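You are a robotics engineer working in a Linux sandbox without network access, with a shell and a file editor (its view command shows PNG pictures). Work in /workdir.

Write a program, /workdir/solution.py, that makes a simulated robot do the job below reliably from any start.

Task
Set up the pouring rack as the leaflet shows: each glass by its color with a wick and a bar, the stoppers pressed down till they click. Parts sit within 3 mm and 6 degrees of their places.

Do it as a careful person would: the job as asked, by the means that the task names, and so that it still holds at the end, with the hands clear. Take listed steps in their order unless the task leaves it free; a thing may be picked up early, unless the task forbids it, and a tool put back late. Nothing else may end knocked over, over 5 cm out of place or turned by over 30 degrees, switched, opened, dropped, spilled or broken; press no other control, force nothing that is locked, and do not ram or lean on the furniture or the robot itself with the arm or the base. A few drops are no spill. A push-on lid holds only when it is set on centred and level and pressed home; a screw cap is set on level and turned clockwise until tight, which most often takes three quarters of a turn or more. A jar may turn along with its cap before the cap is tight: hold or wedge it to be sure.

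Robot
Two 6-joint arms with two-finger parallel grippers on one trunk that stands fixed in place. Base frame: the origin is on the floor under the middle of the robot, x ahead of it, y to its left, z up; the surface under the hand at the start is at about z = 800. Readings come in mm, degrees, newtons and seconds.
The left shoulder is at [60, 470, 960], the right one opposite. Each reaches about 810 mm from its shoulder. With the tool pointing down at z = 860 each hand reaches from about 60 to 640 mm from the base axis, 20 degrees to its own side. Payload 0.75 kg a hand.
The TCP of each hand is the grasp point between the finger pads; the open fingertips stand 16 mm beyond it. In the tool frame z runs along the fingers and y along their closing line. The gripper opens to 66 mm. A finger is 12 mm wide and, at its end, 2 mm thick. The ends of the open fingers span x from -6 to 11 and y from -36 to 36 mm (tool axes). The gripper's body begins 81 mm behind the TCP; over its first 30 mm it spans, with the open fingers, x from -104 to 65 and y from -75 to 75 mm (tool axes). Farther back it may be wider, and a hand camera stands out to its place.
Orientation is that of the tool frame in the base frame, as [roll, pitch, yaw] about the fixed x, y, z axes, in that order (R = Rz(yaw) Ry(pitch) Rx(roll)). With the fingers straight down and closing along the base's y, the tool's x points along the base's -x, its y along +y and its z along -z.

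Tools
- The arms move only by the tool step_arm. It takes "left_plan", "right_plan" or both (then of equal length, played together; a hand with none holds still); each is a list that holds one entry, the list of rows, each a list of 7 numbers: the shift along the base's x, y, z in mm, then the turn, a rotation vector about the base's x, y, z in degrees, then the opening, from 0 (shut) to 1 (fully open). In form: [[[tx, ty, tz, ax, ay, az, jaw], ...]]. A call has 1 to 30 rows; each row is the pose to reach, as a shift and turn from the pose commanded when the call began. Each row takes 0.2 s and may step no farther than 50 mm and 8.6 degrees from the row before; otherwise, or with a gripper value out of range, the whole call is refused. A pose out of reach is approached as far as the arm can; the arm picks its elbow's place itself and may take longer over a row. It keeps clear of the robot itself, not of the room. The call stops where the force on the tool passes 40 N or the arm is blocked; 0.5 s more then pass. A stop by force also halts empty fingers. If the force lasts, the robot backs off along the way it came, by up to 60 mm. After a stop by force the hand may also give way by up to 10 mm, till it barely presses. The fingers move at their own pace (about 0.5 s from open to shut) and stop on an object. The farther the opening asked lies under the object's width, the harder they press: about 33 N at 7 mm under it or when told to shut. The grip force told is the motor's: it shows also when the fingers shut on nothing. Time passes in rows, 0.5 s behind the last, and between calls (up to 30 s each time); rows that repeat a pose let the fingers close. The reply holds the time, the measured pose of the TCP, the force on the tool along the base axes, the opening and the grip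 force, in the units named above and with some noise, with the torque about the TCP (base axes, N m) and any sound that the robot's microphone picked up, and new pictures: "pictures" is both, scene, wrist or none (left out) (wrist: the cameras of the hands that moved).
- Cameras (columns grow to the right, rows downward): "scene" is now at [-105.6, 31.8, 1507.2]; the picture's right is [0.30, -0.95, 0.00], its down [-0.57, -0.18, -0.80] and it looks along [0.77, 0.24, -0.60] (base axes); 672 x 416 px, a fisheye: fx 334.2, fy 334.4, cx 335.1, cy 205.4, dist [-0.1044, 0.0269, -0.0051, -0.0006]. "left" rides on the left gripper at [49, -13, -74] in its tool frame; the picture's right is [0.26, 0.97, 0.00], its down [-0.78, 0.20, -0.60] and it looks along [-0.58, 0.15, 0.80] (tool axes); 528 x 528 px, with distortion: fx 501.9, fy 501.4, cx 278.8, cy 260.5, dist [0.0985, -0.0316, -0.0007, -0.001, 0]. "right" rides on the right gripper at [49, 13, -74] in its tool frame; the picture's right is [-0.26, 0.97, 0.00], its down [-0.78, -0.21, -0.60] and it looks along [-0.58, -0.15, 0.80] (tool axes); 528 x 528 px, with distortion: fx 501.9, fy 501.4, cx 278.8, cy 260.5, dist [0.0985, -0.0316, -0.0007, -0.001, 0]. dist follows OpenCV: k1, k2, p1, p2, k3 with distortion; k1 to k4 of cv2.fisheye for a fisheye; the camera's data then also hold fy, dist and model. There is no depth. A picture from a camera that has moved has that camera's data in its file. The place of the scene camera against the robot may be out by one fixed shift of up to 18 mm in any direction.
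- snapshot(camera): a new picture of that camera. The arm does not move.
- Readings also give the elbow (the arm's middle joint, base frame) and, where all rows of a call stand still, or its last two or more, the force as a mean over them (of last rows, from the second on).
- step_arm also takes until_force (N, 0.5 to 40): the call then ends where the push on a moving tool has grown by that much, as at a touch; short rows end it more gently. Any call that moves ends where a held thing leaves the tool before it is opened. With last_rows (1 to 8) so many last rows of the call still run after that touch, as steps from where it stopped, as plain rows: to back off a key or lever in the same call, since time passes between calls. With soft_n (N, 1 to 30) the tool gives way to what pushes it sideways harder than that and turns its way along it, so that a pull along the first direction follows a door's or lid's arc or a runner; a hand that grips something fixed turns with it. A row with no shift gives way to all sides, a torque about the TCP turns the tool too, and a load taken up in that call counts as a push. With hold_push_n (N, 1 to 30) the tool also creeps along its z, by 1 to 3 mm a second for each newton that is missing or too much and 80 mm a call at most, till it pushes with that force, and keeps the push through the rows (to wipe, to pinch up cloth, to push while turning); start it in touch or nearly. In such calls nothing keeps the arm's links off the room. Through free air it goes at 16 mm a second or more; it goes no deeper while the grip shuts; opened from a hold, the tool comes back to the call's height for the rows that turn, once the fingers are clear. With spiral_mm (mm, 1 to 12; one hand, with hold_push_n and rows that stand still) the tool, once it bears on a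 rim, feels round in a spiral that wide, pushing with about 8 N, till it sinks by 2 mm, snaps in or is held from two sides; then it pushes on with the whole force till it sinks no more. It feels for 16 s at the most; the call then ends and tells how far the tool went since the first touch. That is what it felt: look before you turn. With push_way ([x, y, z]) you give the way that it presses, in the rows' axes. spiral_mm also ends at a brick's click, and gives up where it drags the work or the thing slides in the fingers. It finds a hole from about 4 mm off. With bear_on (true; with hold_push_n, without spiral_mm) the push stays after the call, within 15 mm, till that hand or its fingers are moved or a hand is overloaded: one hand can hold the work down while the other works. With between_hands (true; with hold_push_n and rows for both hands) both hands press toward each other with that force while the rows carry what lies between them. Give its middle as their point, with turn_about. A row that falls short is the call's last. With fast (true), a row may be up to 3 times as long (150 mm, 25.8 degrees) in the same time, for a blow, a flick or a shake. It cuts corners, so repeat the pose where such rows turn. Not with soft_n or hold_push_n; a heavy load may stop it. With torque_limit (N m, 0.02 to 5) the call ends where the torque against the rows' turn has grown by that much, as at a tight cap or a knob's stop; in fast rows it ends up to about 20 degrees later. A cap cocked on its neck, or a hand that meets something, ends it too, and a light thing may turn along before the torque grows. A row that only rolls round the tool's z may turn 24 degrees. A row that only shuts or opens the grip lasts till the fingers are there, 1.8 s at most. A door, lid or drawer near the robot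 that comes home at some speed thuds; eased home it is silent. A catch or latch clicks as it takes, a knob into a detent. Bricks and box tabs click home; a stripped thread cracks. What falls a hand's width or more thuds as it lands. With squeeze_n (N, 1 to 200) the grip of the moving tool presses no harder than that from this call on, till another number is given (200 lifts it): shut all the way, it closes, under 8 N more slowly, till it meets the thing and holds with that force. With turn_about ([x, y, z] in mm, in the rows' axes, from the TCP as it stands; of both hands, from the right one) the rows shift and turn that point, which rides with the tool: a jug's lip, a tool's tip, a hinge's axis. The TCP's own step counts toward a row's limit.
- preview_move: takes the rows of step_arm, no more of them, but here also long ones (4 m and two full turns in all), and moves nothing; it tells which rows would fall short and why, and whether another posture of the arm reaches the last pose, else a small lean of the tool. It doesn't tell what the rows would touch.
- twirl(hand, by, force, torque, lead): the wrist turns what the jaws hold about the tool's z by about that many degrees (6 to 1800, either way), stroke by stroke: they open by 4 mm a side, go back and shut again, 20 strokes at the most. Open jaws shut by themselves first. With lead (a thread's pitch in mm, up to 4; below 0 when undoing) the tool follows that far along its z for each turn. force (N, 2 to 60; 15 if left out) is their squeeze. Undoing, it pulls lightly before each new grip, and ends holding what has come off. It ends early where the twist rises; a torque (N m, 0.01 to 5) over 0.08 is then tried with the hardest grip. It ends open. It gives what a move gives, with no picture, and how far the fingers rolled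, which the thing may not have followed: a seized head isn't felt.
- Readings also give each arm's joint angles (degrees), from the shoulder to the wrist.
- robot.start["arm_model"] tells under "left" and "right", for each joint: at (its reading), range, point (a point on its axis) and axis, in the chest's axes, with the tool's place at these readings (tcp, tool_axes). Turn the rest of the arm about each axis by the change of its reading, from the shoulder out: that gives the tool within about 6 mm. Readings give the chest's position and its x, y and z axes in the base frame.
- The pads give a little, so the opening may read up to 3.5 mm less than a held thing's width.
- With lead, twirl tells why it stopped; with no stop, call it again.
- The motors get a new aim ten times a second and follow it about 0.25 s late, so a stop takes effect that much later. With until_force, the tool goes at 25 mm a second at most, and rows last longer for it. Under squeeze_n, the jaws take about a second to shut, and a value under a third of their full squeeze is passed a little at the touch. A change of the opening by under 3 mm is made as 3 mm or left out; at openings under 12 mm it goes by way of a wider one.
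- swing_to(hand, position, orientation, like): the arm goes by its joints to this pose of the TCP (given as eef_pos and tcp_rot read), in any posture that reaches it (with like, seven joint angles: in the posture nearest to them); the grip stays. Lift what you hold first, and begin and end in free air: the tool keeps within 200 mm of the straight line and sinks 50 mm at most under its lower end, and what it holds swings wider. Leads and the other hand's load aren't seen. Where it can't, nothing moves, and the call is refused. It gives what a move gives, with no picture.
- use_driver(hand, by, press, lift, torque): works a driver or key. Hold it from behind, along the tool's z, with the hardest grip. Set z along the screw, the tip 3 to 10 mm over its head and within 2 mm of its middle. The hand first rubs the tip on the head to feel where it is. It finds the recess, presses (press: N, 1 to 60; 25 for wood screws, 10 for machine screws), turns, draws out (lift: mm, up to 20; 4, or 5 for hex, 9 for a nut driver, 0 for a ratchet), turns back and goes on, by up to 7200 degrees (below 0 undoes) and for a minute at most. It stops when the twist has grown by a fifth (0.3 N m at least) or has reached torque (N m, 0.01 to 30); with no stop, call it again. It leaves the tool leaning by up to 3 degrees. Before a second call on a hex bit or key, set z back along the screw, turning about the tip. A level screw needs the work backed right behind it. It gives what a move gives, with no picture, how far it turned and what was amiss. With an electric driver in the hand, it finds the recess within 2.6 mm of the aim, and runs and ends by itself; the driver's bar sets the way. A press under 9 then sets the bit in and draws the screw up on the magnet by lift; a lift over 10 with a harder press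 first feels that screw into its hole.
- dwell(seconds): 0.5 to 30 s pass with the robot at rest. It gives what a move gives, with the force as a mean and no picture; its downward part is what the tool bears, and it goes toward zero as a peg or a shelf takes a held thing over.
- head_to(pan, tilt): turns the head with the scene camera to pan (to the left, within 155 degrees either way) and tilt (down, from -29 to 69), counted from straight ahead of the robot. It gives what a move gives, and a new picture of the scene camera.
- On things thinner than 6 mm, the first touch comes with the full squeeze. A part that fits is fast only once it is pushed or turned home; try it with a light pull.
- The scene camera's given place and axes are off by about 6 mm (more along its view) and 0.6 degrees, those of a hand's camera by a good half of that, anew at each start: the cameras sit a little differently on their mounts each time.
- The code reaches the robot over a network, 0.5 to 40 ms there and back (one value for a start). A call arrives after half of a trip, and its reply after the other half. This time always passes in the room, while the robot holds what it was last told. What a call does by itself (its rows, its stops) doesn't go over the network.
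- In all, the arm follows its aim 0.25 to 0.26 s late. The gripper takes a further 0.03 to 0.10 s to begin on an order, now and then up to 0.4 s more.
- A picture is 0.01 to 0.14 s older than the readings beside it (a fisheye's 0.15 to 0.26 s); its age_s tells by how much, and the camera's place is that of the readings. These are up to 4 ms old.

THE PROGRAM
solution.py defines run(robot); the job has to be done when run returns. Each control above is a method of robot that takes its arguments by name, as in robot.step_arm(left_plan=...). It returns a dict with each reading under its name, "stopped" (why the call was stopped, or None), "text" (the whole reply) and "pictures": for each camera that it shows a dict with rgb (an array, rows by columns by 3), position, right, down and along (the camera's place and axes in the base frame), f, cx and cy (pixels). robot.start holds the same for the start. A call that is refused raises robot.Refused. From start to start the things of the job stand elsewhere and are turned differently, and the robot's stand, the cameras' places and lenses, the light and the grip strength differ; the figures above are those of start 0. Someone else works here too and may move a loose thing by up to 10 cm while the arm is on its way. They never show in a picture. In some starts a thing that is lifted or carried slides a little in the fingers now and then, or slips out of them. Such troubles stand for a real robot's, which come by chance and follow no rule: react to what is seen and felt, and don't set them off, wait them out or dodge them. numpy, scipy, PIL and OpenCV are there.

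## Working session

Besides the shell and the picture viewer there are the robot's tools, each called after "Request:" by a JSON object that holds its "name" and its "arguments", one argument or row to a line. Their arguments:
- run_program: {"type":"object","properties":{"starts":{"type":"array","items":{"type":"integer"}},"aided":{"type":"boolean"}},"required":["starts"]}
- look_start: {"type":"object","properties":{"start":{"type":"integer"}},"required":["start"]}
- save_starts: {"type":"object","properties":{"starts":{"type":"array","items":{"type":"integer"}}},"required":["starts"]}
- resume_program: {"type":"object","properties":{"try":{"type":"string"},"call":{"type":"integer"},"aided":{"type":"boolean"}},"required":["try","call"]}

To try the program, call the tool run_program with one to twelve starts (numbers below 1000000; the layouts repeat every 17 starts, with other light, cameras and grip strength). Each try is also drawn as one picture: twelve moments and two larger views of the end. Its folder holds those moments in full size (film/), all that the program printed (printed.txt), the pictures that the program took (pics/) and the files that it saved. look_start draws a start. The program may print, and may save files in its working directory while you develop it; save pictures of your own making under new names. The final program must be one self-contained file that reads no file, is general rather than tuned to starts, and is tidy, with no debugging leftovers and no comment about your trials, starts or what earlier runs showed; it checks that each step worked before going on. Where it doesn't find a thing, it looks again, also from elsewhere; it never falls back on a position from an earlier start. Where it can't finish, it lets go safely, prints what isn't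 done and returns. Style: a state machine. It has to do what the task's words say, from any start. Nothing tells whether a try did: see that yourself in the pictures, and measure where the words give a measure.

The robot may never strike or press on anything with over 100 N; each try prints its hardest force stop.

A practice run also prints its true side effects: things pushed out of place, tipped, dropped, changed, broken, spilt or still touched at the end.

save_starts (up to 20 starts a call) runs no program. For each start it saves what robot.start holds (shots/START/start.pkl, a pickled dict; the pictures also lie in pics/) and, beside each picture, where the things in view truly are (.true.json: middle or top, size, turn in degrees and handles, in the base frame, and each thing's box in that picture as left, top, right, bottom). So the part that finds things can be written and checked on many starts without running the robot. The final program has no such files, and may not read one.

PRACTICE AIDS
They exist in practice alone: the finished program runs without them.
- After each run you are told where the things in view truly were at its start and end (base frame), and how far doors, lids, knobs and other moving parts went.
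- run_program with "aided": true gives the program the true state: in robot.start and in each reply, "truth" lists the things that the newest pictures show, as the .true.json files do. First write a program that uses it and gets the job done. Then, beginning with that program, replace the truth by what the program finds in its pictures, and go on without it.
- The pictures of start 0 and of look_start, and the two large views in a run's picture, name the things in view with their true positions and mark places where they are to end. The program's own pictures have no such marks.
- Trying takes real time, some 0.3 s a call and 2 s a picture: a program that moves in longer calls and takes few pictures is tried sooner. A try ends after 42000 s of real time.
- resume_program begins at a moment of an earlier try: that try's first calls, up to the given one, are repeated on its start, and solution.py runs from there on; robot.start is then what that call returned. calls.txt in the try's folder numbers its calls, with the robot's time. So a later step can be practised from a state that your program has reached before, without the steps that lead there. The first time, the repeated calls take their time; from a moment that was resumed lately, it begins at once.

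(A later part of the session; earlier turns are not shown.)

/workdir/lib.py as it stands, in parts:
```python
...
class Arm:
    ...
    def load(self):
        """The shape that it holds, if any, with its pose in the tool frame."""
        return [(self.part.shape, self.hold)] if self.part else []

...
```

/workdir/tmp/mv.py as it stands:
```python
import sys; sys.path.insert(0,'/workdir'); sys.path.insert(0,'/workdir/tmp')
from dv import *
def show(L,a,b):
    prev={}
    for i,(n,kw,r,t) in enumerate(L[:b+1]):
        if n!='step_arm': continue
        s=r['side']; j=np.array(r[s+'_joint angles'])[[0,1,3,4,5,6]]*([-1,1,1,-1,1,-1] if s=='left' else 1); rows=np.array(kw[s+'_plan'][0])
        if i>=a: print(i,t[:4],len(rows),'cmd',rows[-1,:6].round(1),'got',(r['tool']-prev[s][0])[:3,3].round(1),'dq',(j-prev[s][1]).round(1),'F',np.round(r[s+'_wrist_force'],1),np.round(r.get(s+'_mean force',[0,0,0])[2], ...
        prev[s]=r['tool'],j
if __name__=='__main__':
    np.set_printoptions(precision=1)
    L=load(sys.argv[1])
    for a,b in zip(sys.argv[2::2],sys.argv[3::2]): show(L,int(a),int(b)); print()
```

Request:
{"name": "run_program", "arguments": {
  "starts": [80,81,82,83,84,86,87,88,90,91,106,109],
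  "aided": true
}}

```text
start 80: the program ran to its end; ended at 1354 s after 862 calls; force stops 0; side effects: none; picture: runs/039_start80/film.png
truly, at the start (base frame, mm): pouring rack middle [443.0, -32.0, 814.0], turned -88.0 degrees; pink votive glass middle [518.0, 152.0, 841.0], turned -116.0 degrees; votive wick middle [364.0, 381.0, 857.0], turned -86.0 degrees; wick bar middle [447.0, -168.0, 814.0], turned 18.0 degrees; teal votive glass middle [477.0, 419.0, 841.0], turned -48.0 degrees; votive wick middle [369.0, 303.0, 857.0], turned -86.0 degrees; wick bar middle [454.0, -270.0, 814.0], turned -149.0 degrees; yellow votive glass middle [469.0, 231.0, 841.0], turned -86.0 degrees; votive wick middle [375.0, 225.0, 857.0], turned -86.0 degrees; wick bar middle [475.0, -315.0, 814.0], turned 0.0 degrees; purple votive glass middle [464.0, 309.0, 841.0], turned -86.0 degrees; votive wick middle [380.0, 147.0, 857.0], turned -86.0 degrees; wick bar middle [479.0, -408.0, 814.0], turned -172.0 degrees; scent marker middle [413.0, -444.0, 857.0], turned -1.0 degrees; wick stopper middle [375.0, -203.0, 815.0], turned -90.0 degrees; wick stopper middle [315.0, -234.0, 807.0], turned 19.0 degrees
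truly, at the end (base frame, mm): pouring rack middle [443.0, -32.0, 814.0], turned -88.0 degrees; pink votive glass middle [489.0, 18.0, 849.0], turned -130.0 degrees; wick bar middle [393.0, 15.0, 882.0], turned 92.0 degrees; teal votive glass middle [491.0, -78.0, 849.0], turned -76.0 degrees; wick bar middle [491.0, -78.0, 882.0], turned 92.0 degrees; yellow votive glass middle [393.0, 15.0, 849.0], turned -114.0 degrees; wick bar middle [490.0, 17.0, 882.0], turned 91.0 degrees; purple votive glass middle [397.0, -82.0, 849.0], turned 96.0 degrees; votive wick middle [397.0, -82.0, 871.0], turned -33.0 degrees; wick bar middle [396.0, -82.0, 882.0], turned 92.0 degrees; scent marker middle [443.0, -31.0, 865.0], turned -87.0 degrees; wick stopper middle [492.0, -78.0, 896.0], turned -158.0 degrees; bar board middle [430.0, -320.0, 810.0], turned -90.0 degrees; glass board middle [422.0, 267.0, 804.0], turned -86.0 degrees
The rack is set up.
calls 863 cpu 91 MB 190

start 81: the program ran to its end; ended at 1442 s after 898 calls; force stops 0; side effects: none; picture: runs/039_start81/film.png
truly, at the start (base frame, mm): pouring rack middle [357.0, -19.0, 814.0], turned -92.0 degrees; pink votive glass middle [447.0, 127.0, 841.0], turned -15.0 degrees; votive wick middle [311.0, 373.0, 857.0], turned -89.0 degrees; wick bar middle [457.0, -177.0, 814.0], turned -3.0 degrees; teal votive glass middle [437.0, 435.0, 837.0], turned 97.0 degrees; votive wick middle [312.0, 295.0, 857.0], turned -89.0 degrees; wick bar middle [447.0, -239.0, 814.0], turned 158.0 degrees; yellow votive glass middle [409.0, 219.0, 841.0], turned -89.0 degrees; votive wick middle [314.0, 217.0, 857.0], turned -89.0 degrees; wick bar middle [427.0, -312.0, 814.0], turned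 -1.0 degrees; purple votive glass middle [398.0, 349.0, 841.0], turned 139.0 degrees; votive wick middle [315.0, 139.0, 857.0], turned -89.0 degrees; wick bar middle [428.0, -394.0, 814.0], turned 156.0 degrees; scent marker middle [384.0, -490.0, 849.0], turned 79.0 degrees; wick stopper middle [314.0, -172.0, 815.0], turned 103.0 degrees; wick stopper middle [290.0, -328.0, 815.0], turned 65.0 degrees
truly, at the end (base frame, mm): pouring rack middle [357.0, -19.0, 814.0], turned -92.0 degrees; pink votive glass middle [406.0, 26.0, 849.0], turned -32.0 degrees; wick bar middle [306.0, -64.0, 882.0], turned 88.0 degrees; teal votive glass middle [403.0, -69.0, 849.0], turned -90.0 degrees; votive wick middle [306.0, -64.0, 871.0], turned 0.0 degrees; wick bar middle [406.0, 26.0, 882.0], turned -92.0 degrees; yellow votive glass middle [311.0, 31.0, 849.0], turned -137.0 degrees; wick bar middle [403.0, -68.0, 882.0], turned 89.0 degrees; purple votive glass middle [307.0, -64.0, 849.0], turned -76.0 degrees; wick bar middle [311.0, 30.0, 882.0], turned -92.0 degrees; scent marker middle [357.0, -18.0, 866.0], turned 87.0 degrees; bar board middle [382.0, -316.0, 810.0], turned -91.0 degrees; glass board middle [363.0, 257.0, 804.0], turned -89.0 degrees
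The rack is set up.
calls 899 cpu 121 MB 194

start 82: the program ran to its end; ended at 1477 s after 947 calls; force stops 0; side effects: none; picture: runs/039_start82/film.png
truly, at the start (base frame, mm): pouring rack middle [405.0, -25.0, 814.0], turned 7.0 degrees; pink votive glass middle [454.0, 146.0, 841.0], turned -89.0 degrees; votive wick middle [357.0, 379.0, 857.0], turned -89.0 degrees; wick bar middle [484.0, -178.0, 814.0], turned -13.0 degrees; teal votive glass middle [478.0, 436.0, 838.0], turned -85.0 degrees; votive wick middle [357.0, 301.0, 857.0], turned -89.0 degrees; wick bar middle [479.0, -257.0, 814.0], turned -1.0 degrees; yellow votive glass middle [453.0, 224.0, 841.0], turned -89.0 degrees; votive wick middle [358.0, 223.0, 857.0], turned -89.0 degrees; wick bar middle [493.0, -322.0, 814.0], turned -157.0 degrees; purple votive glass middle [452.0, 302.0, 841.0], turned -89.0 degrees; votive wick middle [359.0, 145.0, 857.0], turned -89.0 degrees; wick bar middle [454.0, -394.0, 814.0], turned 148.0 degrees; scent marker middle [423.0, -223.0, 857.0], turned 98.0 degrees; wick stopper middle [351.0, -211.0, 815.0], turned 23.0 degrees; wick stopper middle [385.0, -251.0, 815.0], turned -71.0 degrees
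truly, at the end (base frame, mm): pouring rack middle [405.0, -25.0, 814.0], turned 7.0 degrees; pink votive glass middle [352.0, 17.0, 849.0], turned -141.0 degrees; votive wick middle [352.0, 17.0, 871.0], turned 23.0 degrees; wick bar middle [364.0, -78.0, 882.0], turned -173.0 degrees; teal votive glass middle [448.0, 27.0, 849.0], turned 146.0 degrees; votive wick middle [364.0, -78.0, 871.0], turned 113.0 degrees; wick bar middle [448.0, 28.0, 882.0], turned -173.0 degrees; yellow votive glass middle [364.0, -79.0, 849.0], turned 98.0 degrees; votive wick middle [458.0, -68.0, 871.0], turned 69.0 degrees; wick bar middle [458.0, -68.0, 882.0], turned -173.0 degrees; purple votive glass middle [458.0, -68.0, 849.0], turned -68.0 degrees; wick bar middle [352.0, 16.0, 882.0], turned -174.0 degrees; scent marker middle [405.0, -25.0, 866.0], turned -173.0 degrees; bar board middle [433.0, -321.0, 810.0], turned -91.0 degrees; glass board middle [408.0, 263.0, 804.0], turned -89.0 degrees
The rack is set up.
calls 948 cpu 103 MB 193

start 83: the program ran to its end; ended at 1448 s after 916 calls; force stops 0; side effects: none; picture: runs/039_start83/film.png
truly, at the start (base frame, mm): pouring rack middle [430.0, -30.0, 814.0], turned -90.0 degrees; pink votive glass middle [492.0, 130.0, 841.0], turned -155.0 degrees; votive wick middle [361.0, 388.0, 857.0], turned -90.0 degrees; wick bar middle [482.0, -170.0, 811.0], turned 144.0 degrees; teal votive glass middle [456.0, 389.0, 841.0], turned -90.0 degrees; votive wick middle [362.0, 310.0, 857.0], turned -90.0 degrees; wick bar middle [475.0, -255.0, 814.0], turned 0.0 degrees; yellow votive glass middle [509.0, 239.0, 841.0], turned 6.0 degrees; votive wick middle [363.0, 232.0, 857.0],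 turned -90.0 degrees; wick bar middle [509.0, -323.0, 814.0], turned -149.0 degrees; purple votive glass middle [430.0, 263.0, 841.0], turned 2.0 degrees; votive wick middle [363.0, 154.0, 857.0], turned -90.0 degrees; wick bar middle [475.0, -375.0, 814.0], turned 0.0 degrees; scent marker middle [409.0, -182.0, 857.0], turned -36.0 degrees; wick stopper middle [402.0, -230.0, 815.0], turned -67.0 degrees; wick stopper middle [317.0, -333.0, 807.0], turned -90.0 degrees
truly, at the end (base frame, mm): pouring rack middle [430.0, -30.0, 814.0], turned -90.0 degrees; pink votive glass middle [478.0, 18.0, 849.0], turned -95.0 degrees; wick bar middle [477.0, -77.0, 882.0], turned 90.0 degrees; teal votive glass middle [477.0, -79.0, 849.0], turned 75.0 degrees; votive wick middle [382.0, -78.0, 871.0], turned 121.0 degrees; wick bar middle [382.0, -78.0, 882.0], turned -90.0 degrees; yellow votive glass middle [382.0, 18.0, 849.0], turned -40.0 degrees; votive wick middle [382.0, 18.0, 871.0], turned -165.0 degrees; wick bar middle [477.0, 19.0, 882.0], turned -92.0 degrees; purple votive glass middle [382.0, -78.0, 849.0], turned 152.0 degrees; votive wick middle [477.0, -78.0, 871.0], turned -133.0 degrees; wick bar middle [382.0, 18.0, 882.0], turned 90.0 degrees; scent marker middle [430.0, -30.0, 865.0], turned 91.0 degrees; bar board middle [430.0, -320.0, 810.0], turned -90.0 degrees; glass board middle [412.0, 272.0, 804.0], turned -90.0 degrees
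The rack is set up.
calls 917 cpu 152 MB 188

start 84: the program ran to its end; ended at 1496 s after 948 calls; force stops 0; side effects: none; picture: runs/039_start84/film.png
truly, at the start (base frame, mm): pouring rack middle [380.0, -80.0, 814.0], turned -90.0 degrees; pink votive glass middle [429.0, 66.0, 841.0], turned 111.0 degrees; votive wick middle [317.0, 321.0, 857.0], turned -86.0 degrees; wick bar middle [423.0, -260.0, 814.0], turned 109.0 degrees; teal votive glass middle [386.0, 381.0, 838.0], turned -88.0 degrees; votive wick middle [322.0, 243.0, 857.0], turned -86.0 degrees; wick bar middle [439.0, -325.0, 811.0], turned -4.0 degrees; yellow votive glass middle [422.0, 172.0, 841.0], turned -86.0 degrees; votive wick middle [327.0, 165.0, 857.0], turned -86.0 degrees; wick bar middle [405.0, -370.0, 814.0], turned -1.0 degrees; purple votive glass middle [395.0, 273.0, 841.0], turned 173.0 degrees; votive wick middle [332.0, 88.0, 857.0], turned -86.0 degrees; wick bar middle [405.0, -430.0, 814.0], turned -1.0 degrees; scent marker middle [336.0, -369.0, 857.0], turned 13.0 degrees; leaflet middle [602.0, -363.0, 933.0], turned -89.0 degrees; bar board middle [360.0, -375.0, 810.0], turned -91.0 degrees
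truly, at the end (base frame, mm): pouring rack middle [380.0, -80.0, 814.0], turned -90.0 degrees; pink votive glass middle [428.0, -33.0, 849.0], turned 161.0 degrees; wick bar middle [332.0, -31.0, 882.0], turned 90.0 degrees; teal votive glass middle [427.0, -127.0, 849.0], turned 89.0 degrees; votive wick middle [427.0, -33.0, 871.0], turned 170.0 degrees; wick bar middle [427.0, -127.0, 882.0], turned 89.0 degrees; yellow votive glass middle [332.0, -32.0, 849.0], turned 79.0 degrees; wick bar middle [427.0, -32.0, 882.0], turned 90.0 degrees; purple votive glass middle [333.0, -128.0, 849.0], turned -22.0 degrees; wick bar middle [332.0, -127.0, 882.0], turned -90.0 degrees; scent marker middle [380.0, -79.0, 865.0], turned 90.0 degrees; bar board middle [359.0, -375.0, 810.0], turned -91.0 degrees; glass board middle [374.0, 208.0, 804.0], turned -86.0 degrees; leaflet middle [602.0, -363.0, 933.0], turned -89.0 degrees
The rack is set up.
calls 949 cpu 101 MB 193

start 86: the program ran to its end; ended at 1436 s after 917 calls; force stops 0; side effects: none; picture: runs/039_start86/film.png
truly, at the start (base frame, mm): pouring rack middle [350.0, -74.0, 814.0], turned -92.0 degrees; pink votive glass middle [443.0, 85.0, 841.0], turned 18.0 degrees; votive wick middle [317.0, 318.0, 857.0], turned -90.0 degrees; wick bar middle [399.0, -262.0, 814.0], turned 11.0 degrees; teal votive glass middle [454.0, 350.0, 841.0], turned -122.0 degrees; votive wick middle [317.0, 240.0, 857.0], turned -90.0 degrees; wick bar middle [481.0, -285.0, 811.0], turned -79.0 degrees; yellow votive glass middle [413.0, 162.0, 841.0], turned -90.0 degrees; votive wick middle [318.0, 162.0, 857.0], turned -90.0 degrees; wick bar middle [470.0, -369.0, 814.0], turned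 92.0 degrees; purple votive glass middle [391.0, 257.0, 841.0], turned 107.0 degrees; votive wick middle [318.0, 84.0, 857.0], turned -90.0 degrees; wick bar middle [444.0, -456.0, 814.0], turned 165.0 degrees; scent marker middle [400.0, -531.0, 857.0], turned -180.0 degrees; wick stopper middle [365.0, -201.0, 807.0], turned 130.0 degrees; wick stopper middle [277.0, -360.0, 815.0], turned -134.0 degrees
truly, at the end (base frame, mm): pouring rack middle [350.0, -74.0, 814.0], turned -92.0 degrees; pink votive glass middle [400.0, -29.0, 849.0], turned 47.0 degrees; wick bar middle [303.0, -24.0, 882.0], turned -91.0 degrees; teal votive glass middle [396.0, -124.0, 849.0], turned -138.0 degrees; votive wick middle [299.0, -119.0, 871.0], turned 163.0 degrees; wick bar middle [399.0, -28.0, 882.0], turned 88.0 degrees; yellow votive glass middle [303.0, -24.0, 849.0], turned -166.0 degrees; wick bar middle [298.0, -119.0, 882.0], turned 88.0 degrees; purple votive glass middle [299.0, -119.0, 849.0], turned -105.0 degrees; wick bar middle [395.0, -123.0, 882.0], turned -92.0 degrees; scent marker middle [350.0, -75.0, 865.0], turned 89.0 degrees; bar board middle [374.0, -378.0, 810.0], turned -91.0 degrees; glass board middle [367.0, 201.0, 804.0], turned -90.0 degrees; leaflet middle [608.0, -340.0, 933.0], turned -90.0 degrees
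verify: the wick of the pink seat is off by 2.8 mm and 0.3 degrees
The rack is set up.
calls 918 cpu 90 MB 192

start 87: the program ran to its end; ended at 1344 s after 852 calls; force stops 0; side effects: none; picture: runs/039_start87/film.png
truly, at the start (base frame, mm): pouring rack middle [367.0, 32.0, 814.0], turned -89.0 degrees; pink votive glass middle [430.0, 205.0, 841.0], turned -84.0 degrees; votive wick middle [310.0, 427.0, 857.0], turned -84.0 degrees; wick bar middle [386.0, -128.0, 814.0], turned -1.0 degrees; teal votive glass middle [432.0, 478.0, 841.0], turned -38.0 degrees; votive wick middle [318.0, 350.0, 857.0], turned -84.0 degrees; wick bar middle [435.0, -223.0, 814.0], turned -83.0 degrees; yellow votive glass middle [421.0, 283.0, 841.0], turned -84.0 degrees; votive wick middle [327.0, 272.0, 857.0], turned -84.0 degrees; wick bar middle [395.0, -306.0, 814.0], turned -7.0 degrees; purple votive glass middle [442.0, 366.0, 841.0], turned 30.0 degrees; votive wick middle [335.0, 195.0, 857.0], turned -84.0 degrees; wick bar middle [420.0, -384.0, 814.0], turned 8.0 degrees; scent marker middle [373.0, -248.0, 857.0], turned 37.0 degrees; wick stopper middle [324.0, -206.0, 815.0], turned 18.0 degrees; bar board middle [370.0, -289.0, 810.0], turned -86.0 degrees
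truly, at the end (base frame, mm): pouring rack middle [367.0, 32.0, 814.0], turned -89.0 degrees; pink votive glass middle [414.0, 80.0, 849.0], turned 52.0 degrees; wick bar middle [318.0, 79.0, 882.0], turned 91.0 degrees; teal votive glass middle [416.0, -15.0, 849.0], turned 128.0 degrees; wick bar middle [414.0, 80.0, 882.0], turned -90.0 degrees; yellow votive glass middle [318.0, 79.0, 849.0], turned -128.0 degrees; votive wick middle [318.0, 80.0, 871.0], turned 102.0 degrees; wick bar middle [318.0, -15.0, 882.0], turned -89.0 degrees; purple votive glass middle [318.0, -16.0, 849.0], turned -76.0 degrees; votive wick middle [413.0, 80.0, 871.0], turned -130.0 degrees; wick bar middle [415.0, -15.0, 882.0], turned 91.0 degrees; scent marker middle [367.0, 32.0, 865.0], turned -89.0 degrees; glass board middle [372.0, 317.0, 804.0], turned -84.0 degrees; bar board middle [370.0, -289.0, 810.0], turned -86.0 degrees; rubber stamp middle [550.0, 330.0, 834.0], turned -90.0 degrees; paper creaser middle [574.0, 415.0, 803.0], turned -86.0 degrees
The rack is set up.
calls 853 cpu 103 MB 189

start 88: the program ran to its end; ended at 1309 s after 841 calls; force stops 0; side effects: none; picture: runs/039_start88/film.png
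truly, at the start (base frame, mm): pouring rack middle [374.0, 25.0, 814.0], turned -87.0 degrees; pink votive glass middle [480.0, 199.0, 841.0], turned 107.0 degrees; votive wick middle [323.0, 426.0, 857.0], turned -88.0 degrees; wick bar middle [418.0, -123.0, 811.0], turned 124.0 degrees; teal votive glass middle [449.0, 442.0, 841.0], turned 109.0 degrees; votive wick middle [326.0, 348.0, 857.0], turned -88.0 degrees; wick bar middle [425.0, -205.0, 814.0], turned 0.0 degrees; yellow votive glass middle [424.0, 275.0, 841.0], turned -88.0 degrees; votive wick middle [329.0, 271.0, 857.0], turned -88.0 degrees; wick bar middle [425.0, -265.0, 814.0], turned 0.0 degrees; purple votive glass middle [452.0, 362.0, 841.0], turned -91.0 degrees; votive wick middle [333.0, 193.0, 857.0], turned -88.0 degrees; wick bar middle [453.0, -343.0, 814.0], turned -168.0 degrees; scent marker middle [352.0, -158.0, 857.0], turned 132.0 degrees; wick stopper middle [322.0, -116.0, 815.0], turned -90.0 degrees; wick stopper middle [289.0, -200.0, 815.0], turned 86.0 degrees
truly, at the end (base frame, mm): pouring rack middle [374.0, 25.0, 814.0], turned -87.0 degrees; pink votive glass middle [421.0, 74.0, 849.0], turned 169.0 degrees; wick bar middle [421.0, 75.0, 882.0], turned 92.0 degrees; teal votive glass middle [425.0, -21.0, 849.0], turned 96.0 degrees; wick bar middle [425.0, -20.0, 882.0], turned -88.0 degrees; yellow votive glass middle [324.0, 71.0, 849.0], turned 50.0 degrees; votive wick middle [421.0, 75.0, 871.0], turned 50.0 degrees; wick bar middle [329.0, -26.0, 882.0], turned -87.0 degrees; purple votive glass middle [329.0, -27.0, 849.0], turned -134.0 degrees; votive wick middle [324.0, 72.0, 871.0], turned -128.0 degrees; wick bar middle [324.0, 72.0,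 882.0], turned -87.0 degrees; scent marker middle [375.0, 25.0, 866.0], turned -87.0 degrees; wick stopper middle [421.0, 75.0, 896.0], turned -157.0 degrees; glass board middle [378.0, 312.0, 804.0], turned -88.0 degrees; bar board middle [380.0, -269.0, 810.0], turned -90.0 degrees
The rack is set up.
calls 842 cpu 95 MB 188

start 90: the program ran to its end; ended at 1612 s after 983 calls; force stops 0; side effects: none; picture: runs/039_start90/film.png
truly, at the start (base frame, mm): pouring rack middle [430.0, 20.0, 814.0], turned -90.0 degrees; pink votive glass middle [513.0, 178.0, 841.0], turned -47.0 degrees; votive wick middle [371.0, 427.0, 857.0], turned -87.0 degrees; wick bar middle [460.0, -176.0, 814.0], turned -9.0 degrees; teal votive glass middle [486.0, 447.0, 841.0], turned -152.0 degrees; votive wick middle [376.0, 349.0, 857.0], turned -87.0 degrees; wick bar middle [453.0, -221.0, 814.0], turned -172.0 degrees; yellow votive glass middle [462.0, 280.0, 841.0], turned 151.0 degrees; votive wick middle [380.0, 271.0, 857.0], turned -87.0 degrees; wick bar middle [479.0, -293.0, 814.0], turned -3.0 degrees; purple votive glass middle [470.0, 354.0, 841.0], turned -87.0 degrees; votive wick middle [384.0, 193.0, 857.0], turned -87.0 degrees; wick bar middle [474.0, -367.0, 814.0], turned 163.0 degrees; scent marker middle [484.0, -106.0, 849.0], turned 124.0 degrees; wick stopper middle [329.0, -101.0, 807.0], turned 36.0 degrees; wick stopper middle [335.0, -226.0, 815.0], turned 131.0 degrees
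truly, at the end (base frame, mm): pouring rack middle [430.0, 20.0, 814.0], turned -90.0 degrees; pink votive glass middle [479.0, 68.0, 849.0], turned -47.0 degrees; wick bar middle [479.0, 69.0, 882.0], turned 90.0 degrees; teal votive glass middle [479.0, -29.0, 849.0], turned 179.0 degrees; wick bar middle [383.0, 68.0, 882.0], turned -90.0 degrees; yellow votive glass middle [383.0, 68.0, 849.0], turned 73.0 degrees; votive wick middle [381.0, -29.0, 871.0], turned 168.0 degrees; wick bar middle [381.0, -29.0, 882.0], turned 90.0 degrees; purple votive glass middle [382.0, -29.0, 849.0], turned 93.0 degrees; votive wick middle [383.0, 68.0, 871.0], turned 19.0 degrees; wick bar middle [478.0, -28.0, 882.0], turned -90.0 degrees; scent marker middle [430.0, 19.0, 866.0], turned 91.0 degrees; glass board middle [428.0, 313.0, 804.0], turned -87.0 degrees; bar board middle [434.0, -296.0, 810.0], turned -93.0 degrees
The rack is set up.
calls 984 cpu 143 MB 192

start 91: the program ran to its end; ended at 1701 s after 1057 calls; force stops 0; side effects: none; picture: runs/039_start91/film.png
truly, at the start (base frame, mm): pouring rack middle [420.0, -74.0, 814.0], turned 7.0 degrees; pink votive glass middle [481.0, 104.0, 841.0], turned 177.0 degrees; votive wick middle [354.0, 335.0, 857.0], turned -88.0 degrees; wick bar middle [487.0, -212.0, 814.0], turned -10.0 degrees; teal votive glass middle [495.0, 348.0, 841.0], turned 151.0 degrees; votive wick middle [357.0, 257.0, 857.0], turned -88.0 degrees; wick bar middle [509.0, -312.0, 811.0], turned -167.0 degrees; yellow votive glass middle [455.0, 183.0, 841.0], turned -88.0 degrees; votive wick middle [360.0, 180.0, 857.0], turned -88.0 degrees; wick bar middle [472.0, -356.0, 814.0], turned -1.0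 degrees; purple votive glass middle [452.0, 261.0, 841.0], turned -88.0 degrees; votive wick middle [364.0, 102.0, 857.0], turned -88.0 degrees; wick bar middle [424.0, -431.0, 814.0], turned -118.0 degrees; scent marker middle [329.0, -327.0, 857.0], turned 64.0 degrees; wick stopper middle [305.0, -241.0, 807.0], turned -147.0 degrees; wick stopper middle [343.0, -280.0, 815.0], turned 42.0 degrees
truly, at the end (base frame, mm): pouring rack middle [420.0, -74.0, 814.0], turned 7.0 degrees; pink votive glass middle [367.0, -33.0, 849.0], turned -175.0 degrees; wick bar middle [473.0, -115.0, 882.0], turned 7.0 degrees; teal votive glass middle [461.0, -21.0, 849.0], turned 129.0 degrees; wick bar middle [461.0, -22.0, 882.0], turned -173.0 degrees; yellow votive glass middle [378.0, -129.0, 849.0], turned 114.0 degrees; votive wick middle [379.0, -129.0, 871.0], turned -49.0 degrees; wick bar middle [379.0, -128.0, 882.0], turned 7.0 degrees; purple votive glass middle [473.0, -115.0, 849.0], turned -95.0 degrees; wick bar middle [368.0, -33.0, 882.0], turned 8.0 degrees; scent marker middle [420.0, -73.0, 865.0], turned -172.0 degrees; bar board middle [427.0, -361.0, 810.0], turned -91.0 degrees; glass board middle [409.0, 221.0, 804.0], turned -88.0 degrees
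The rack is set up.
calls 1058 cpu 275 MB 219

start 106: the program ran to its end; ended at 1620 s after 1010 calls; force stops 0; side effects: none; picture: runs/039_start106/film.png
truly, at the start (base frame, mm): pouring rack middle [430.0, -130.0, 814.0], turned -90.0 degrees; pink votive glass middle [491.0, 39.0, 841.0], turned -77.0 degrees; votive wick middle [357.0, 277.0, 857.0], turned -87.0 degrees; wick bar middle [474.0, -272.0, 811.0], turned -52.0 degrees; teal votive glass middle [502.0, 310.0, 841.0], turned 89.0 degrees; votive wick middle [361.0, 199.0, 857.0], turned -87.0 degrees; wick bar middle [475.0, -355.0, 814.0], turned 0.0 degrees; yellow votive glass middle [459.0, 126.0, 841.0], turned -87.0 degrees; votive wick middle [364.0, 121.0, 857.0], turned -87.0 degrees; wick bar middle [511.0, -424.0, 814.0], turned 137.0 degrees; purple votive glass middle [451.0, 220.0, 841.0], turned -106.0 degrees; votive wick middle [368.0, 43.0, 857.0], turned -87.0 degrees; wick bar middle [475.0, -475.0, 814.0], turned 0.0 degrees; scent marker middle [389.0, -431.0, 857.0], turned -38.0 degrees; wick stopper middle [360.0, -244.0, 807.0], turned -159.0 degrees; wick stopper middle [337.0, -482.0, 815.0], turned 115.0 degrees
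truly, at the end (base frame, mm): pouring rack middle [430.0, -130.0, 814.0], turned -90.0 degrees; pink votive glass middle [477.0, -81.0, 849.0], turned -111.0 degrees; wick bar middle [477.0, -81.0, 882.0], turned -90.0 degrees; teal votive glass middle [478.0, -178.0, 849.0], turned -30.0 degrees; votive wick middle [382.0, -179.0, 871.0], turned 138.0 degrees; wick bar middle [478.0, -177.0, 882.0], turned -90.0 degrees; yellow votive glass middle [382.0, -81.0, 849.0], turned 31.0 degrees; wick bar middle [382.0, -81.0, 882.0], turned 91.0 degrees; purple votive glass middle [383.0, -179.0, 849.0], turned -90.0 degrees; wick bar middle [383.0, -178.0, 882.0], turned 90.0 degrees; scent marker middle [430.0, -131.0, 865.0], turned -89.0 degrees; bar board middle [430.0, -420.0, 810.0], turned -90.0 degrees
pick: the right arm stopped: stopped in row 6 (right hand): the held thing left the tool; the commanded pose is now the measured one
The rack is set up.
calls 1011 cpu 151 MB 197

start 109: the program ran to its end; ended at 1819 s after 1103 calls; force stops 0; side effects: none; picture: runs/039_start109/film.png
truly, at the start (base frame, mm): pouring rack middle [435.0, -131.0, 814.0], turned -91.0 degrees; pink votive glass middle [519.0, 66.0, 841.0], turned 165.0 degrees; votive wick middle [358.0, 313.0, 857.0], turned -84.0 degrees; wick bar middle [475.0, -295.0, 814.0], turned 0.0 degrees; teal votive glass middle [436.0, 325.0, 841.0], turned 56.0 degrees; votive wick middle [366.0, 235.0, 857.0], turned -84.0 degrees; wick bar middle [475.0, -355.0, 814.0], turned 0.0 degrees; yellow votive glass middle [456.0, 147.0, 841.0], turned 170.0 degrees; votive wick middle [375.0, 158.0, 857.0], turned -84.0 degrees; wick bar middle [457.0, -440.0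, 814.0], turned 73.0 degrees; purple votive glass middle [460.0, 246.0, 841.0], turned -84.0 degrees; votive wick middle [383.0, 80.0, 857.0], turned -84.0 degrees; wick bar middle [533.0, -515.0, 811.0], turned -77.0 degrees; scent marker middle [414.0, -549.0, 857.0], turned -127.0 degrees; wick stopper middle [357.0, -248.0, 807.0], turned -169.0 degrees; wick stopper middle [399.0, -361.0, 815.0], turned 57.0 degrees
truly, at the end (base frame, mm): pouring rack middle [435.0, -131.0, 814.0], turned -91.0 degrees; pink votive glass middle [483.0, -83.0, 849.0], turned 120.0 degrees; wick bar middle [482.0, -179.0, 882.0], turned 89.0 degrees; teal votive glass middle [482.0, -179.0, 849.0], turned 120.0 degrees; votive wick middle [385.0, -177.0, 871.0], turned 177.0 degrees; wick bar middle [386.0, -177.0, 882.0], turned -91.0 degrees; yellow votive glass middle [387.0, -81.0, 849.0], turned -149.0 degrees; wick bar middle [387.0, -80.0, 882.0], turned -92.0 degrees; purple votive glass middle [386.0, -178.0, 849.0], turned -145.0 degrees; wick bar middle [483.0, -83.0, 882.0], turned 88.0 degrees; scent marker middle [436.0, -131.0, 865.0], turned 89.0 degrees; bar board middle [430.0, -420.0, 810.0], turned -90.0 degrees; glass board middle [420.0, 202.0, 804.0], turned -84.0 degrees
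pick: the right arm stopped: stopped in row 6 (right hand): the held thing left the tool; the commanded pose is now the measured one
insert: the left arm stopped: stopped in row 11 (left hand): the held thing left the tool; the commanded pose is now the measured one
The rack is set up.
calls 1104 cpu 241 MB 204
```

```bash
cd /workdir/tmp && export OMP_NUM_THREADS=1 OPENBLAS_NUM_THREADS=1; cp -r ../src src_039; python3 judge.py $(cd ../runs; ls -d 039_*); cat cs.sh; for s in 106 109 91; do echo "== $s"; grep -n "^locate\|TROUBLE\|^search\|^audit\|^let_go\|^put_down\|spiral\|SLIDE\|cpu" ../runs/039_start$s/trace.txt | cut -d: -f2- | cut -c1-150; done
```

```text
039_start106 snaps 4 rack moved 0 g1.4 w2.2 b1.4 s2.2 m1.1 OK
039_start109 snaps 4 rack moved 0 g1.4 w1.6 b2.3 s1.6 m1.1 OK
039_start80 snaps 4 rack moved 0 g1.7 w1.5 b1.7 s1.5 m1.1 ['(yellow stopper last seen @769)']
039_start81 snaps 4 rack moved 0 g1.4 w1.9 b1.9 s1.9 m1.1 OK
039_start82 snaps 4 rack moved 0 g1.9 w1.9 b1.3 s1.9 m0.5 OK
039_start83 snaps 4 rack moved 0 g1.4 w1.4 b1.4 s1.4 m0.5 OK
039_start84 snaps 4 rack moved 0 g1.4 w2.2 b1.4 s2.2 m1.1 ['(teal stopper last seen @850)']
039_start86 snaps 4 rack moved 0 g1.9 w1.9 b2.7 s1.9 m1.1 OK
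039_start87 snaps 4 rack moved 0 g2.0 w2.6 b2.6 s2.6 m0.5 OK
039_start88 snaps 4 rack moved 0 g2.1 w1.7 b1.6 s1.7 m1.1 ['(purple stopper last seen @790)']
039_start90 snaps 4 rack moved 0 g1.4 w1.4 b1.4 s1.4 m1.1 OK
039_start91 snaps 4 rack moved 0 g1.5 w1.7 b1.7 s1.7 m1.1 OK
#!/bin/bash
# compact trace: one line per move
awk '/^locate/{printf "\n%s",$0} /^TROUBLE|^search|^recover|^audit|^put_down|^let_go/{printf "\n  !! %s",$0} /close_in off/{printf " c%s,%s,%s",$3,$4,$5} /lower off/{printf " L%s,%s,%s/%s",$3,$4,$5,$7} /cmd@/{printf " %s%s",$2,$4} /^verify/{v=1} v&&/     fit/{printf " V%s:%s,%s,%s,%s,%s,%s",$4,$5,$6,$7,$8,$9,$10; v=0}' $1/trace.txt | sed 's/locate//; s/ of the [a-z]* seat//; s/from \[[^]]*\] //; s/tilt [01].0 //; s/[][]//g'; echo
== 106
   cpu 37
locate@122 pink glass right w50 lean -30 from [495.  28. 841.] tilt 0.0 to glass of the pink seat
TROUBLE pick 135 the right arm stopped: stopped in row 6 (right hand): the held thing left the tool; the commanded pose is now the measured one
search@137
locate@157 pink glass right w50 lean -30 from [495.  29. 841.] tilt 0.0 to glass of the pink seat
locate@193 teal glass left w50 lean 12 from [507. 300. 842.] tilt 0.0 to [440.  30. 808.]
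locate@218 purple glass left w50 lean 42 from [455. 210. 841.] tilt 0.0 to glass of the purple seat
search@225
locate@240 purple glass left w50 lean 42 from [455. 210. 841.] tilt 0.0 to glass of the purple seat
locate@277 teal glass right w50 lean 24 from [440.  30. 842.] tilt 0.0 to glass of the teal seat
locate@314 yellow glass left w50 lean 24 from [410. 122. 842.] tilt 0.0 to glass of the yellow seat
   hold@335 [-1.1 0.2 0.2 0.1 3.1 0.1] w 47.0 SLIDE
locate@353 pink wick right w3 lean 12 from [373.  32. 860.] tilt 1.0 to wick of the pink seat
locate@397 teal wick left w3 lean 24 from [369. 111. 859.] tilt 0.0 to [340.  10. 808.]
locate@422 yellow wick left w3 lean 24 from [361. 266. 859.] tilt 0.0 to wick of the yellow seat
locate@465 teal wick right w3 lean 0 from [340.  10. 859.] tilt 1.0 to wick of the teal seat
locate@503 purple wick left w3 lean 24 from [365. 188. 858.] tilt 1.0 to [340.  10. 808.]
locate@531 purple wick right w3 lean 0 from [340.   9. 859.] tilt 0.0 to wick of the purple seat
locate@566 teal bar right w11 lean 0 from [ 479. -365.  814.] tilt 0.0 to bar of the teal seat
locate@608 purple bar right w11 lean 0 from [ 479. -485.  814.] tilt 1.0 to bar of the purple seat
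   hold@626 [0.7 -0.1 1.2 0.1 -0.6 -0.1] w 9.8 SLIDE
locate@650 pink bar right w11 lean 24 from [ 479. -282.  810.] tilt 8.0 to bar of the pink seat
locate@697 yellow bar right w11 lean 0 from [ 515. -434.  814.] tilt 2.0 to bar of the yellow seat
locate@738 pink stopper right w16 lean 24 from [ 341. -492.  815.] tilt 1.0 to stopper of the pink seat
locate@785 teal stopper right w16 lean 12 from [ 320. -348.  808.] tilt 0.0 to stopper of the teal seat
locate@835 yellow stopper right w16 lean -15 from [ 323. -439.  808.] tilt 1.0 to stopper of the yellow seat
   cpu 31
locate@881 purple stopper right w16 lean -110 from [ 365. -254.  808.] tilt 89.0 to [ 505. -385.  816.]
locate@904 purple stopper right w16 lean 42 from [ 500. -380.  816.] tilt 90.0 to stopper of the purple seat
locate@952 marker right w34 lean 12 from [ 393. -441.  857.] tilt 0.0 to marker
== 109
   cpu 62
locate@113 pink glass right w50 lean 42 from [516.  76. 840.] tilt 0.0 to glass of the pink seat
TROUBLE pick 128 the right arm stopped: stopped in row 6 (right hand): the held thing left the tool; the commanded pose is now the measured one
search@130
locate@151 pink glass right w50 lean 42 from [518.  80. 841.] tilt 0.0 to glass of the pink seat
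locate@194 purple glass left w50 lean -15 from [457. 257. 841.] tilt 0.0 to [430.  20. 800.]
locate@219 teal glass left w50 lean -30 from [432. 336. 841.] tilt 0.0 to [500.  20. 800.]
search@225
locate@240 yellow glass left w50 lean 24 from [452. 158. 841.] tilt 0.0 to glass of the yellow seat
locate@288 teal glass left w50 lean -30 from [385. 296. 841.] tilt 1.0 to [500.  20. 800.]
TROUBLE insert 303 the left arm stopped: stopped in row 11 (left hand): the held thing left the tool; the commanded pose is now the measured one
search@305
locate@323 teal glass left w50 lean -30 from [437. 242. 841.] tilt 0.0 to [500.  20. 800.]
locate@351 purple glass right w50 lean -15 from [430.  21. 832.] tilt 0.0 to glass of the purple seat
locate@389 teal glass right w50 lean 24 from [500.  21. 834.] tilt 0.0 to glass of the teal seat
locate@431 pink wick right w3 lean 24 from [379.  91. 859.] tilt 1.0 to wick of the pink seat
locate@467 yellow wick left w3 lean 24 from [371. 169. 859.] tilt 0.0 to wick of the yellow seat
locate@504 teal wick left w3 lean 35 from [354. 324. 858.] tilt 0.0 to [360.   0. 800.]
locate@530 teal wick right w3 lean 0 from [360.  -0. 850.] tilt 0.0 to wick of the teal seat
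locate@565 purple wick left w3 lean 35 from [363. 247. 858.] tilt 3.0 to [360.   0. 800.]
locate@594 purple wick right w3 lean 0 from [359.  -0. 850.] tilt 0.0 to wick of the purple seat
locate@630 teal bar right w11 lean 12 from [ 471. -286.  814.] tilt 1.0 to bar of the teal seat
   hold@651 [-0.0 -0.0 -0.1 -0.0 0.9 -0.1] w 10.2 SLIDE
locate@677 purple bar right w11 lean 12 from [ 471. -346.  814.] tilt 1.0 to bar of the purple seat
locate@720 yellow bar right w11 lean 24 from [ 453. -431.  815.] tilt 3.0 to bar of the yellow seat
locate@768 pink bar right w11 lean 24 from [ 529. -506.  810.] tilt 8.0 to bar of the pink seat
   hold@790 [0.1 -0.0 1.2 0.1 0.4 -0.3] w 9.9 SLIDE
locate@814 yellow stopper right w16 lean 24 from [ 395. -352.  815.] tilt 0.0 to stopper of the yellow seat
locate@860 purple stopper right w16 lean 24 from [ 333. -522.  815.] tilt 0.0 to stopper of the purple seat
locate@911 teal stopper right w16 lean 12 from [ 313. -474.  808.] tilt 1.0 to stopper of the teal seat
   cpu 57
   cpu 29
locate@955 pink stopper right w16 lean 90 from [ 354. -238.  808.] tilt 88.0 to [ 445. -395.  816.]
locate@981 pink stopper right w16 lean 42 from [ 450. -400.  816.] tilt 90.0 to stopper of the pink seat
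locate@1033 marker right w34 lean 12 from [ 410. -540.  858.] tilt 0.0 to marker
   hold@1054 [-0.8 0.1 3.7 0.1 0.2 0.1] w 32.7 SLIDE
== 91
   cpu 60
locate@113 teal glass left w50 lean 24 from [501. 350. 842.] tilt 0.0 to glass of the teal seat
locate@149 purple glass left w50 lean 42 from [459. 264. 842.] tilt 0.0 to glass of the purple seat
locate@185 pink glass left w50 lean 12 from [488. 106. 842.] tilt 0.0 to glass of the pink seat
locate@218 yellow glass left w50 lean 35 from [463. 185. 842.] tilt 0.0 to glass of the yellow seat
locate@259 teal wick left w3 lean 24 from [361. 337. 859.] tilt 1.0 to wick of the teal seat
locate@296 purple wick left w3 lean 12 from [371. 103. 859.] tilt 0.0 to [340.  40. 800.]
locate@321 purple wick right w3 lean 12 from [340.  39. 851.] tilt 0.0 to wick of the purple seat
locate@356 pink wick left w3 lean 12 from [364. 259. 859.] tilt 0.0 to wick of the pink seat
locate@394 yellow wick left w3 lean 12 from [367. 181. 859.] tilt 1.0 to [340.  40. 800.]
locate@423 yellow wick right w3 lean 12 from [341.  38. 851.] tilt 1.0 to wick of the yellow seat
locate@458 yellow bar right w11 lean 0 from [ 482. -355.  814.] tilt 2.0 to bar of the yellow seat
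locate@498 purple bar right w11 lean 12 from [ 496. -210.  814.] tilt 2.0 to bar of the purple seat
locate@545 pink bar right w11 lean 24 from [ 434. -430.  814.] tilt 0.0 to bar of the pink seat
   cpu 8
locate@587 teal bar right w11 lean -30 from [ 519. -310.  810.] tilt 6.0 to [ 460. -300.  808.]
   hold@603 [-1.7 -0.2 1.2 0.2 -0.9 -0.1] w 10.0 SLIDE
locate@614 teal bar right w11 lean 24 from [ 460. -299.  814.] tilt 1.0 to bar of the teal seat
locate@658 pink stopper right w16 lean 24 from [ 341. -505.  815.] tilt 1.0 to stopper of the pink seat
locate@714 yellow stopper right w16 lean 24 from [ 386. -412.  815.] tilt 0.0 to stopper of the yellow seat
locate@764 purple stopper right w16 lean 35 from [ 353. -279.  815.] tilt 1.0 to stopper of the purple seat
   cpu 59
locate@815 marker right w12 lean 0 from [ 338. -326.  857.] tilt 0.0 to [ 450. -310.  808.]
   cpu 29
locate@841 teal stopper right w15 lean 45 from [ 314. -240.  808.] tilt 88.0 to [ 355. -495.  816.]
locate@865 teal stopper right w16 lean 42 from [ 359. -490.  817.] tilt 90.0 to stopper of the teal seat
   hold@886 [0.2 -0.1 -0.4 -0.1 1.2 -0.1] w 11.9 SLIDE
locate@917 marker right w34 lean 12 from [ 449. -310.  858.] tilt 0.0 to marker
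search@922
   cpu 21
locate@937 marker right w34 lean 90 from [ 399. -277.  814.] tilt 90.0 to [ 415. -275.  813.]
   cpu 21
locate@962 marker right w34 lean 42 from [ 449. -310.  815.] tilt 88.0 to [ 430. -340.  808.]
locate@987 marker right w34 lean 12 from [ 431. -340.  857.] tilt 1.0 to marker
   hold@1032 [0.0 -0.0 -0.7 -0.2 -2.0 -0.1] w 33.0 SLIDE
```

```bash
cd /workdir/tmp && export OMP_NUM_THREADS=1 OPENBLAS_NUM_THREADS=1 && cat t1.py; python3 t1.py 039_start91 marker 810 965 | head -40; n=$(grep -n "^locate@815" ../runs/039_start91/trace.txt | cut -d: -f1); sed -n "$n,$((n+26))p" ../runs/039_start91/trace.txt; n=$(grep -n "^locate@917" ../runs/039_start91/trace.txt | cut -d: -f1); sed -n "$n,$((n+8))p" ../runs/039_start91/trace.txt
```

```text
"""t1.py RUN name a b: truth changes of things"""
from st import *
L=load(sys.argv[1]); prev=[]
for i,(n,kw,r,t) in enumerate(L):
    if 'truth' in r and int(sys.argv[3])<=i<=int(sys.argv[4]):
        for x in r['truth']:
            if sys.argv[2] in x['name']:
                c=np.array(x['centre'])
                if not any(norm(c-p)<2.5 for p in prev): print(i,t,x['name'],c,'tilt',x.get('tilt'),'yaw',x.get('yaw'))
                prev.append(c)
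810 release scent marker [ 328. -327.  857.] tilt 0 yaw 64.0
829 pick scent marker [ 323. -328.  891.] tilt 1 yaw 64.0
831 insert scent marker [ 425. -310.  894.] tilt 0 yaw -30.0
832 insert scent marker [ 441. -310.  892.] tilt 0 yaw -44.0
833 insert scent marker [ 444. -312.  873.] tilt 0 yaw -45.0
834 insert scent marker [ 441. -313.  866.] tilt 1 yaw -45.0
835 insert scent marker [ 440. -313.  863.] tilt 0 yaw -45.0
840 release scent marker [ 396. -271.  823.] tilt 94 yaw -154.0
841 release scent marker [ 389. -278.  814.] tilt 89 yaw -163.0
950 pick scent marker [ 387. -279.  846.] tilt 89 yaw -163.0
952 insert scent marker [ 444. -272.  850.] tilt 91 yaw -72.0
953 insert scent marker [ 439. -301.  850.] tilt 90 yaw 32.0
954 insert scent marker [ 439. -312.  850.] tilt 90 yaw 45.0
955 insert scent marker [ 447. -311.  830.] tilt 89 yaw 45.0
956 insert scent marker [ 443. -313.  823.] tilt 89 yaw 45.0
958 insert scent marker [ 441. -312.  818.] tilt 89 yaw 45.0
960 insert scent marker [ 440. -312.  815.] tilt 89 yaw 45.0
locate@815 marker right w12 lean 0 from [ 338. -326.  857.] tilt 0.0 to [ 450. -310.  808.]
     fit stopper 1 0.80/0.80 [0.0 -0.4 -0.2 -0.7 -0.4 1.0]
     fit marker 2 0.91/0.87 [-0.8 -0.2 0.8 0.3 0.1 -0.2]
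pick@820
     fit marker 1 0.93/0.93 [0.2 0.2 -0.1 0.1 -0.1 0.1]
   close_in off [-0.3 0.6 -0.4] rot [0.1 -0.3 -0.0] F 2.09 q [ 29.  -0. 123.  -3.  59. -37.]
   hold@830 [-0.8 0.2 -0.2 0.1 0.2 0.2] w 10.9 
carry@830
insert@830
   close_in off [-0.2 0.4 -0.7] rot [0.0 -0.4 -0.4] F 1.88 q [23. 17. 98. -3. 66. 67.]
   hold@837 [-1.0 0.2 -0.2 0.1 0.3 0.2] w 10.9 
   lower off [0.9 -0.4 -0.2] dF 1.5
seat@839
release@839
choose@841
   cpu 29
locate@841 teal stopper right w15 lean 45 from [ 314. -240.  808.] tilt 88.0 to [ 355. -495.  816.]
     fit stopper 2 0.66/0.64 [-0.1 -0.2 -1.3 -1.6 -1.1 0.6]
pick@846
     fit stopper 1 0.68/0.68 [-0.5 0.1 0.8 -0.4 -0.3 -0.3]
   close_in off [-0.2 0.0 0.8] rot [0.7 -0.6 -0.1] F 1.92 q [ 43.  15. 122.  -3.  45.  10.]
   hold@856 [-1.1 0.0 -1.0 0.0 0.6 0.0] w 12.6 
carry@856
insert@856
   close_in off [-0.7 0.6 0.4] rot [-0.1 0.1 -0.5] F 1.94 q [ -3.   6. 131.  -3.  44.  42.]
   hold@862 [-0.0 0.2 -0.4 0.0 0.8 0.2] w 12.6 
   lower off [0.9 -0.5 -0.6] dF -0.1
locate@917 marker right w34 lean 12 from [ 449. -310.  858.] tilt 0.0 to marker
     fit marker 2 0.01/0.00 [0.6 2.5 0.1 -0.9 0.9 1.6]
     fit marker 2 0.01/0.00 [-2.8 6.1 0.3 -2.2 0.1 0.3]
     fit marker 2 0.01/0.00 [0.1 0.2 -0.0 -0.3 0.3 1.0]
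     fit marker 2 0.15/0.10 [3.5 2.6 -2.3 3.7 -1.4 2.5]
     fit marker 2 0.15/0.10 [0.3 0.0 -0.3 0.0 -0.1 0.0]
     fit marker 2 0.18/0.09 [12.9 0.4 3.1 -0.3 4.1 -0.3]
     fit marker 2 0.17/0.10 [0.1 -0.3 0.0 1.0 -0.1 0.7]
     fit marker 2 0.06/0.00 [-2.7 8.7 6.0 -8.6 -1.1 -1.4]
```

```bash
cd /workdir/tmp && export OMP_NUM_THREADS=1 OPENBLAS_NUM_THREADS=1 && python3 mv.py 039_start91 836 842; python3 - <<'E'
from st import *
L=load('039_start91')
for i in range(835,843):
    print(i,L[i][0],L[i][3],L[i][2].get('clock'),[(x['centre'],x['tilt']) for x in L[i][2].get('truth',[]) if 'marker' in x['name']],L[i][2].get('heard'))
import glob,re
for f in sorted(glob.glob('../runs/0[23]*/trace.txt')):
    if f.split('/')[2][:3]<'025': continue
    ls=[l.strip() for l in open(f) if l.startswith(('locate','search')) or 'TROUBLE' in l]
    for k,l in enumerate(ls):
        if 'marker' in l and 'to [' in l:
            nxt=[x for x in ls[k+1:] if 'marker' in x][:2]
            print(f.split('/')[2],l[7:90],'=>',[re.sub(r'.*tilt (\S+).*',r'\1',x)[:30] for x in nxt])
E
```

```text
836 inse 3 cmd [-0.2  1.3 -1.7  0.   0.   0. ] got [-0.1  1.  -1. ] dq [ 0.1  0.1  0.   0.  -0.2  0.1] F [ 0.9 -0.1  1.5] 1.9 z 903.0  
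838 inse 3 cmd [-0.2  0.5 -2.4  0.   0.   0. ] got [ 0.1  0.1 -2. ] dq [ 0.   0.2  0.2  0.  -0.4  0. ] F [ 1.2 -0.4  1.4] 2.1 z 901.0  
839 inse 3 cmd [-0.2  0.3 -2.7  0.   0.   0. ] got [-1.2  0.8 -2.5] dq [ 0.2  0.   0.4  0.  -0.5  0.3] F [1.2 0.1 5.6] 3.4 z 898.5  
840 rele 3 cmd [0. 0. 0. 0. 0. 0.] got [-0.5  0.4 -0.6] dq [ 0.   0.   0.2  0.2 -0.1  0. ] F [1.9 0.5 1.5] 2.4 z 897.9  
841 rele 7 cmd [ 1.8  0.5 55.9  0.5 -1.3 -0.3] got [-1.8 -1.2 42.2] dq [ 0.  -3.  -4.1 -0.3  7.7  0.1] F [-0.1  0.  -3.4] -2.6 z 940.1  
842 loca 3 cmd [0. 0. 0. 0. 0. 0.] got [1.7 1.9 5.7] dq [ 0.1 -0.4 -0.5  0.3  0.1  0. ] F [ 1.4  1.9 -1.2] -0.7 z 945.8  

835 step_arm insert 1298.7 [([440.0, -313.0, 863.0], 0)] None
836 step_arm insert 1299.8 [([440.0, -312.0, 862.0], 0)] None
837 snapshot insert None [([440.0, -312.0, 862.0], 0)] None
838 step_arm insert 1301.1 [([440.0, -312.0, 860.0], 0)] None
839 step_arm insert 1302.2 [([439.0, -311.0, 858.0], 0)] None
840 step_arm release 1303.5 [([396.0, -271.0, 823.0], 94)] None
841 step_arm release 1305.4 [([389.0, -278.0, 814.0], 89)] None
842 step_arm locate 1335.3 [([389.0, -278.0, 814.0], 89)] None
029_start45 824 marker right w12 lean 0 from [ 320. -280.  850.] tilt 1.0 to [ 460. -340.  808. => ['1.0']
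029_start61 920 marker right w34 lean -15 from [ 443. -192.  858.] tilt 0.0 to [ 500. -280.  80 => ['1.0', 'TROUBLE verify 1033 the marker']
032_start63 1048 marker right w34 lean 90 from [ 350. -424.  812.] tilt 90.0 to [ 405. -245.  8 => ['89.0', '0.0']
032_start63 1073 marker right w34 lean 52 from [ 440. -280.  814.] tilt 89.0 to [ 440. -280.  8 => ['0.0']
037_start78 908 marker right w12 lean 0 from [ 462. -182.  857.] tilt 0.0 to [ 470. -260.  808. => ['1.0']
037_start79 850 marker right w12 lean -15 from [ 340. -257.  849.] tilt 0.0 to [ 530. -270.  80 => ['1.0']
039_start91 815 marker right w12 lean 0 from [ 338. -326.  857.] tilt 0.0 to [ 450. -310.  808. => ['0.0', '90.0']
039_start91 937 marker right w34 lean 90 from [ 399. -277.  814.] tilt 90.0 to [ 415. -275.  81 => ['88.0', '1.0']
039_start91 962 marker right w34 lean 42 from [ 449. -310.  815.] tilt 88.0 to [ 430. -340.  80 => ['1.0']
```

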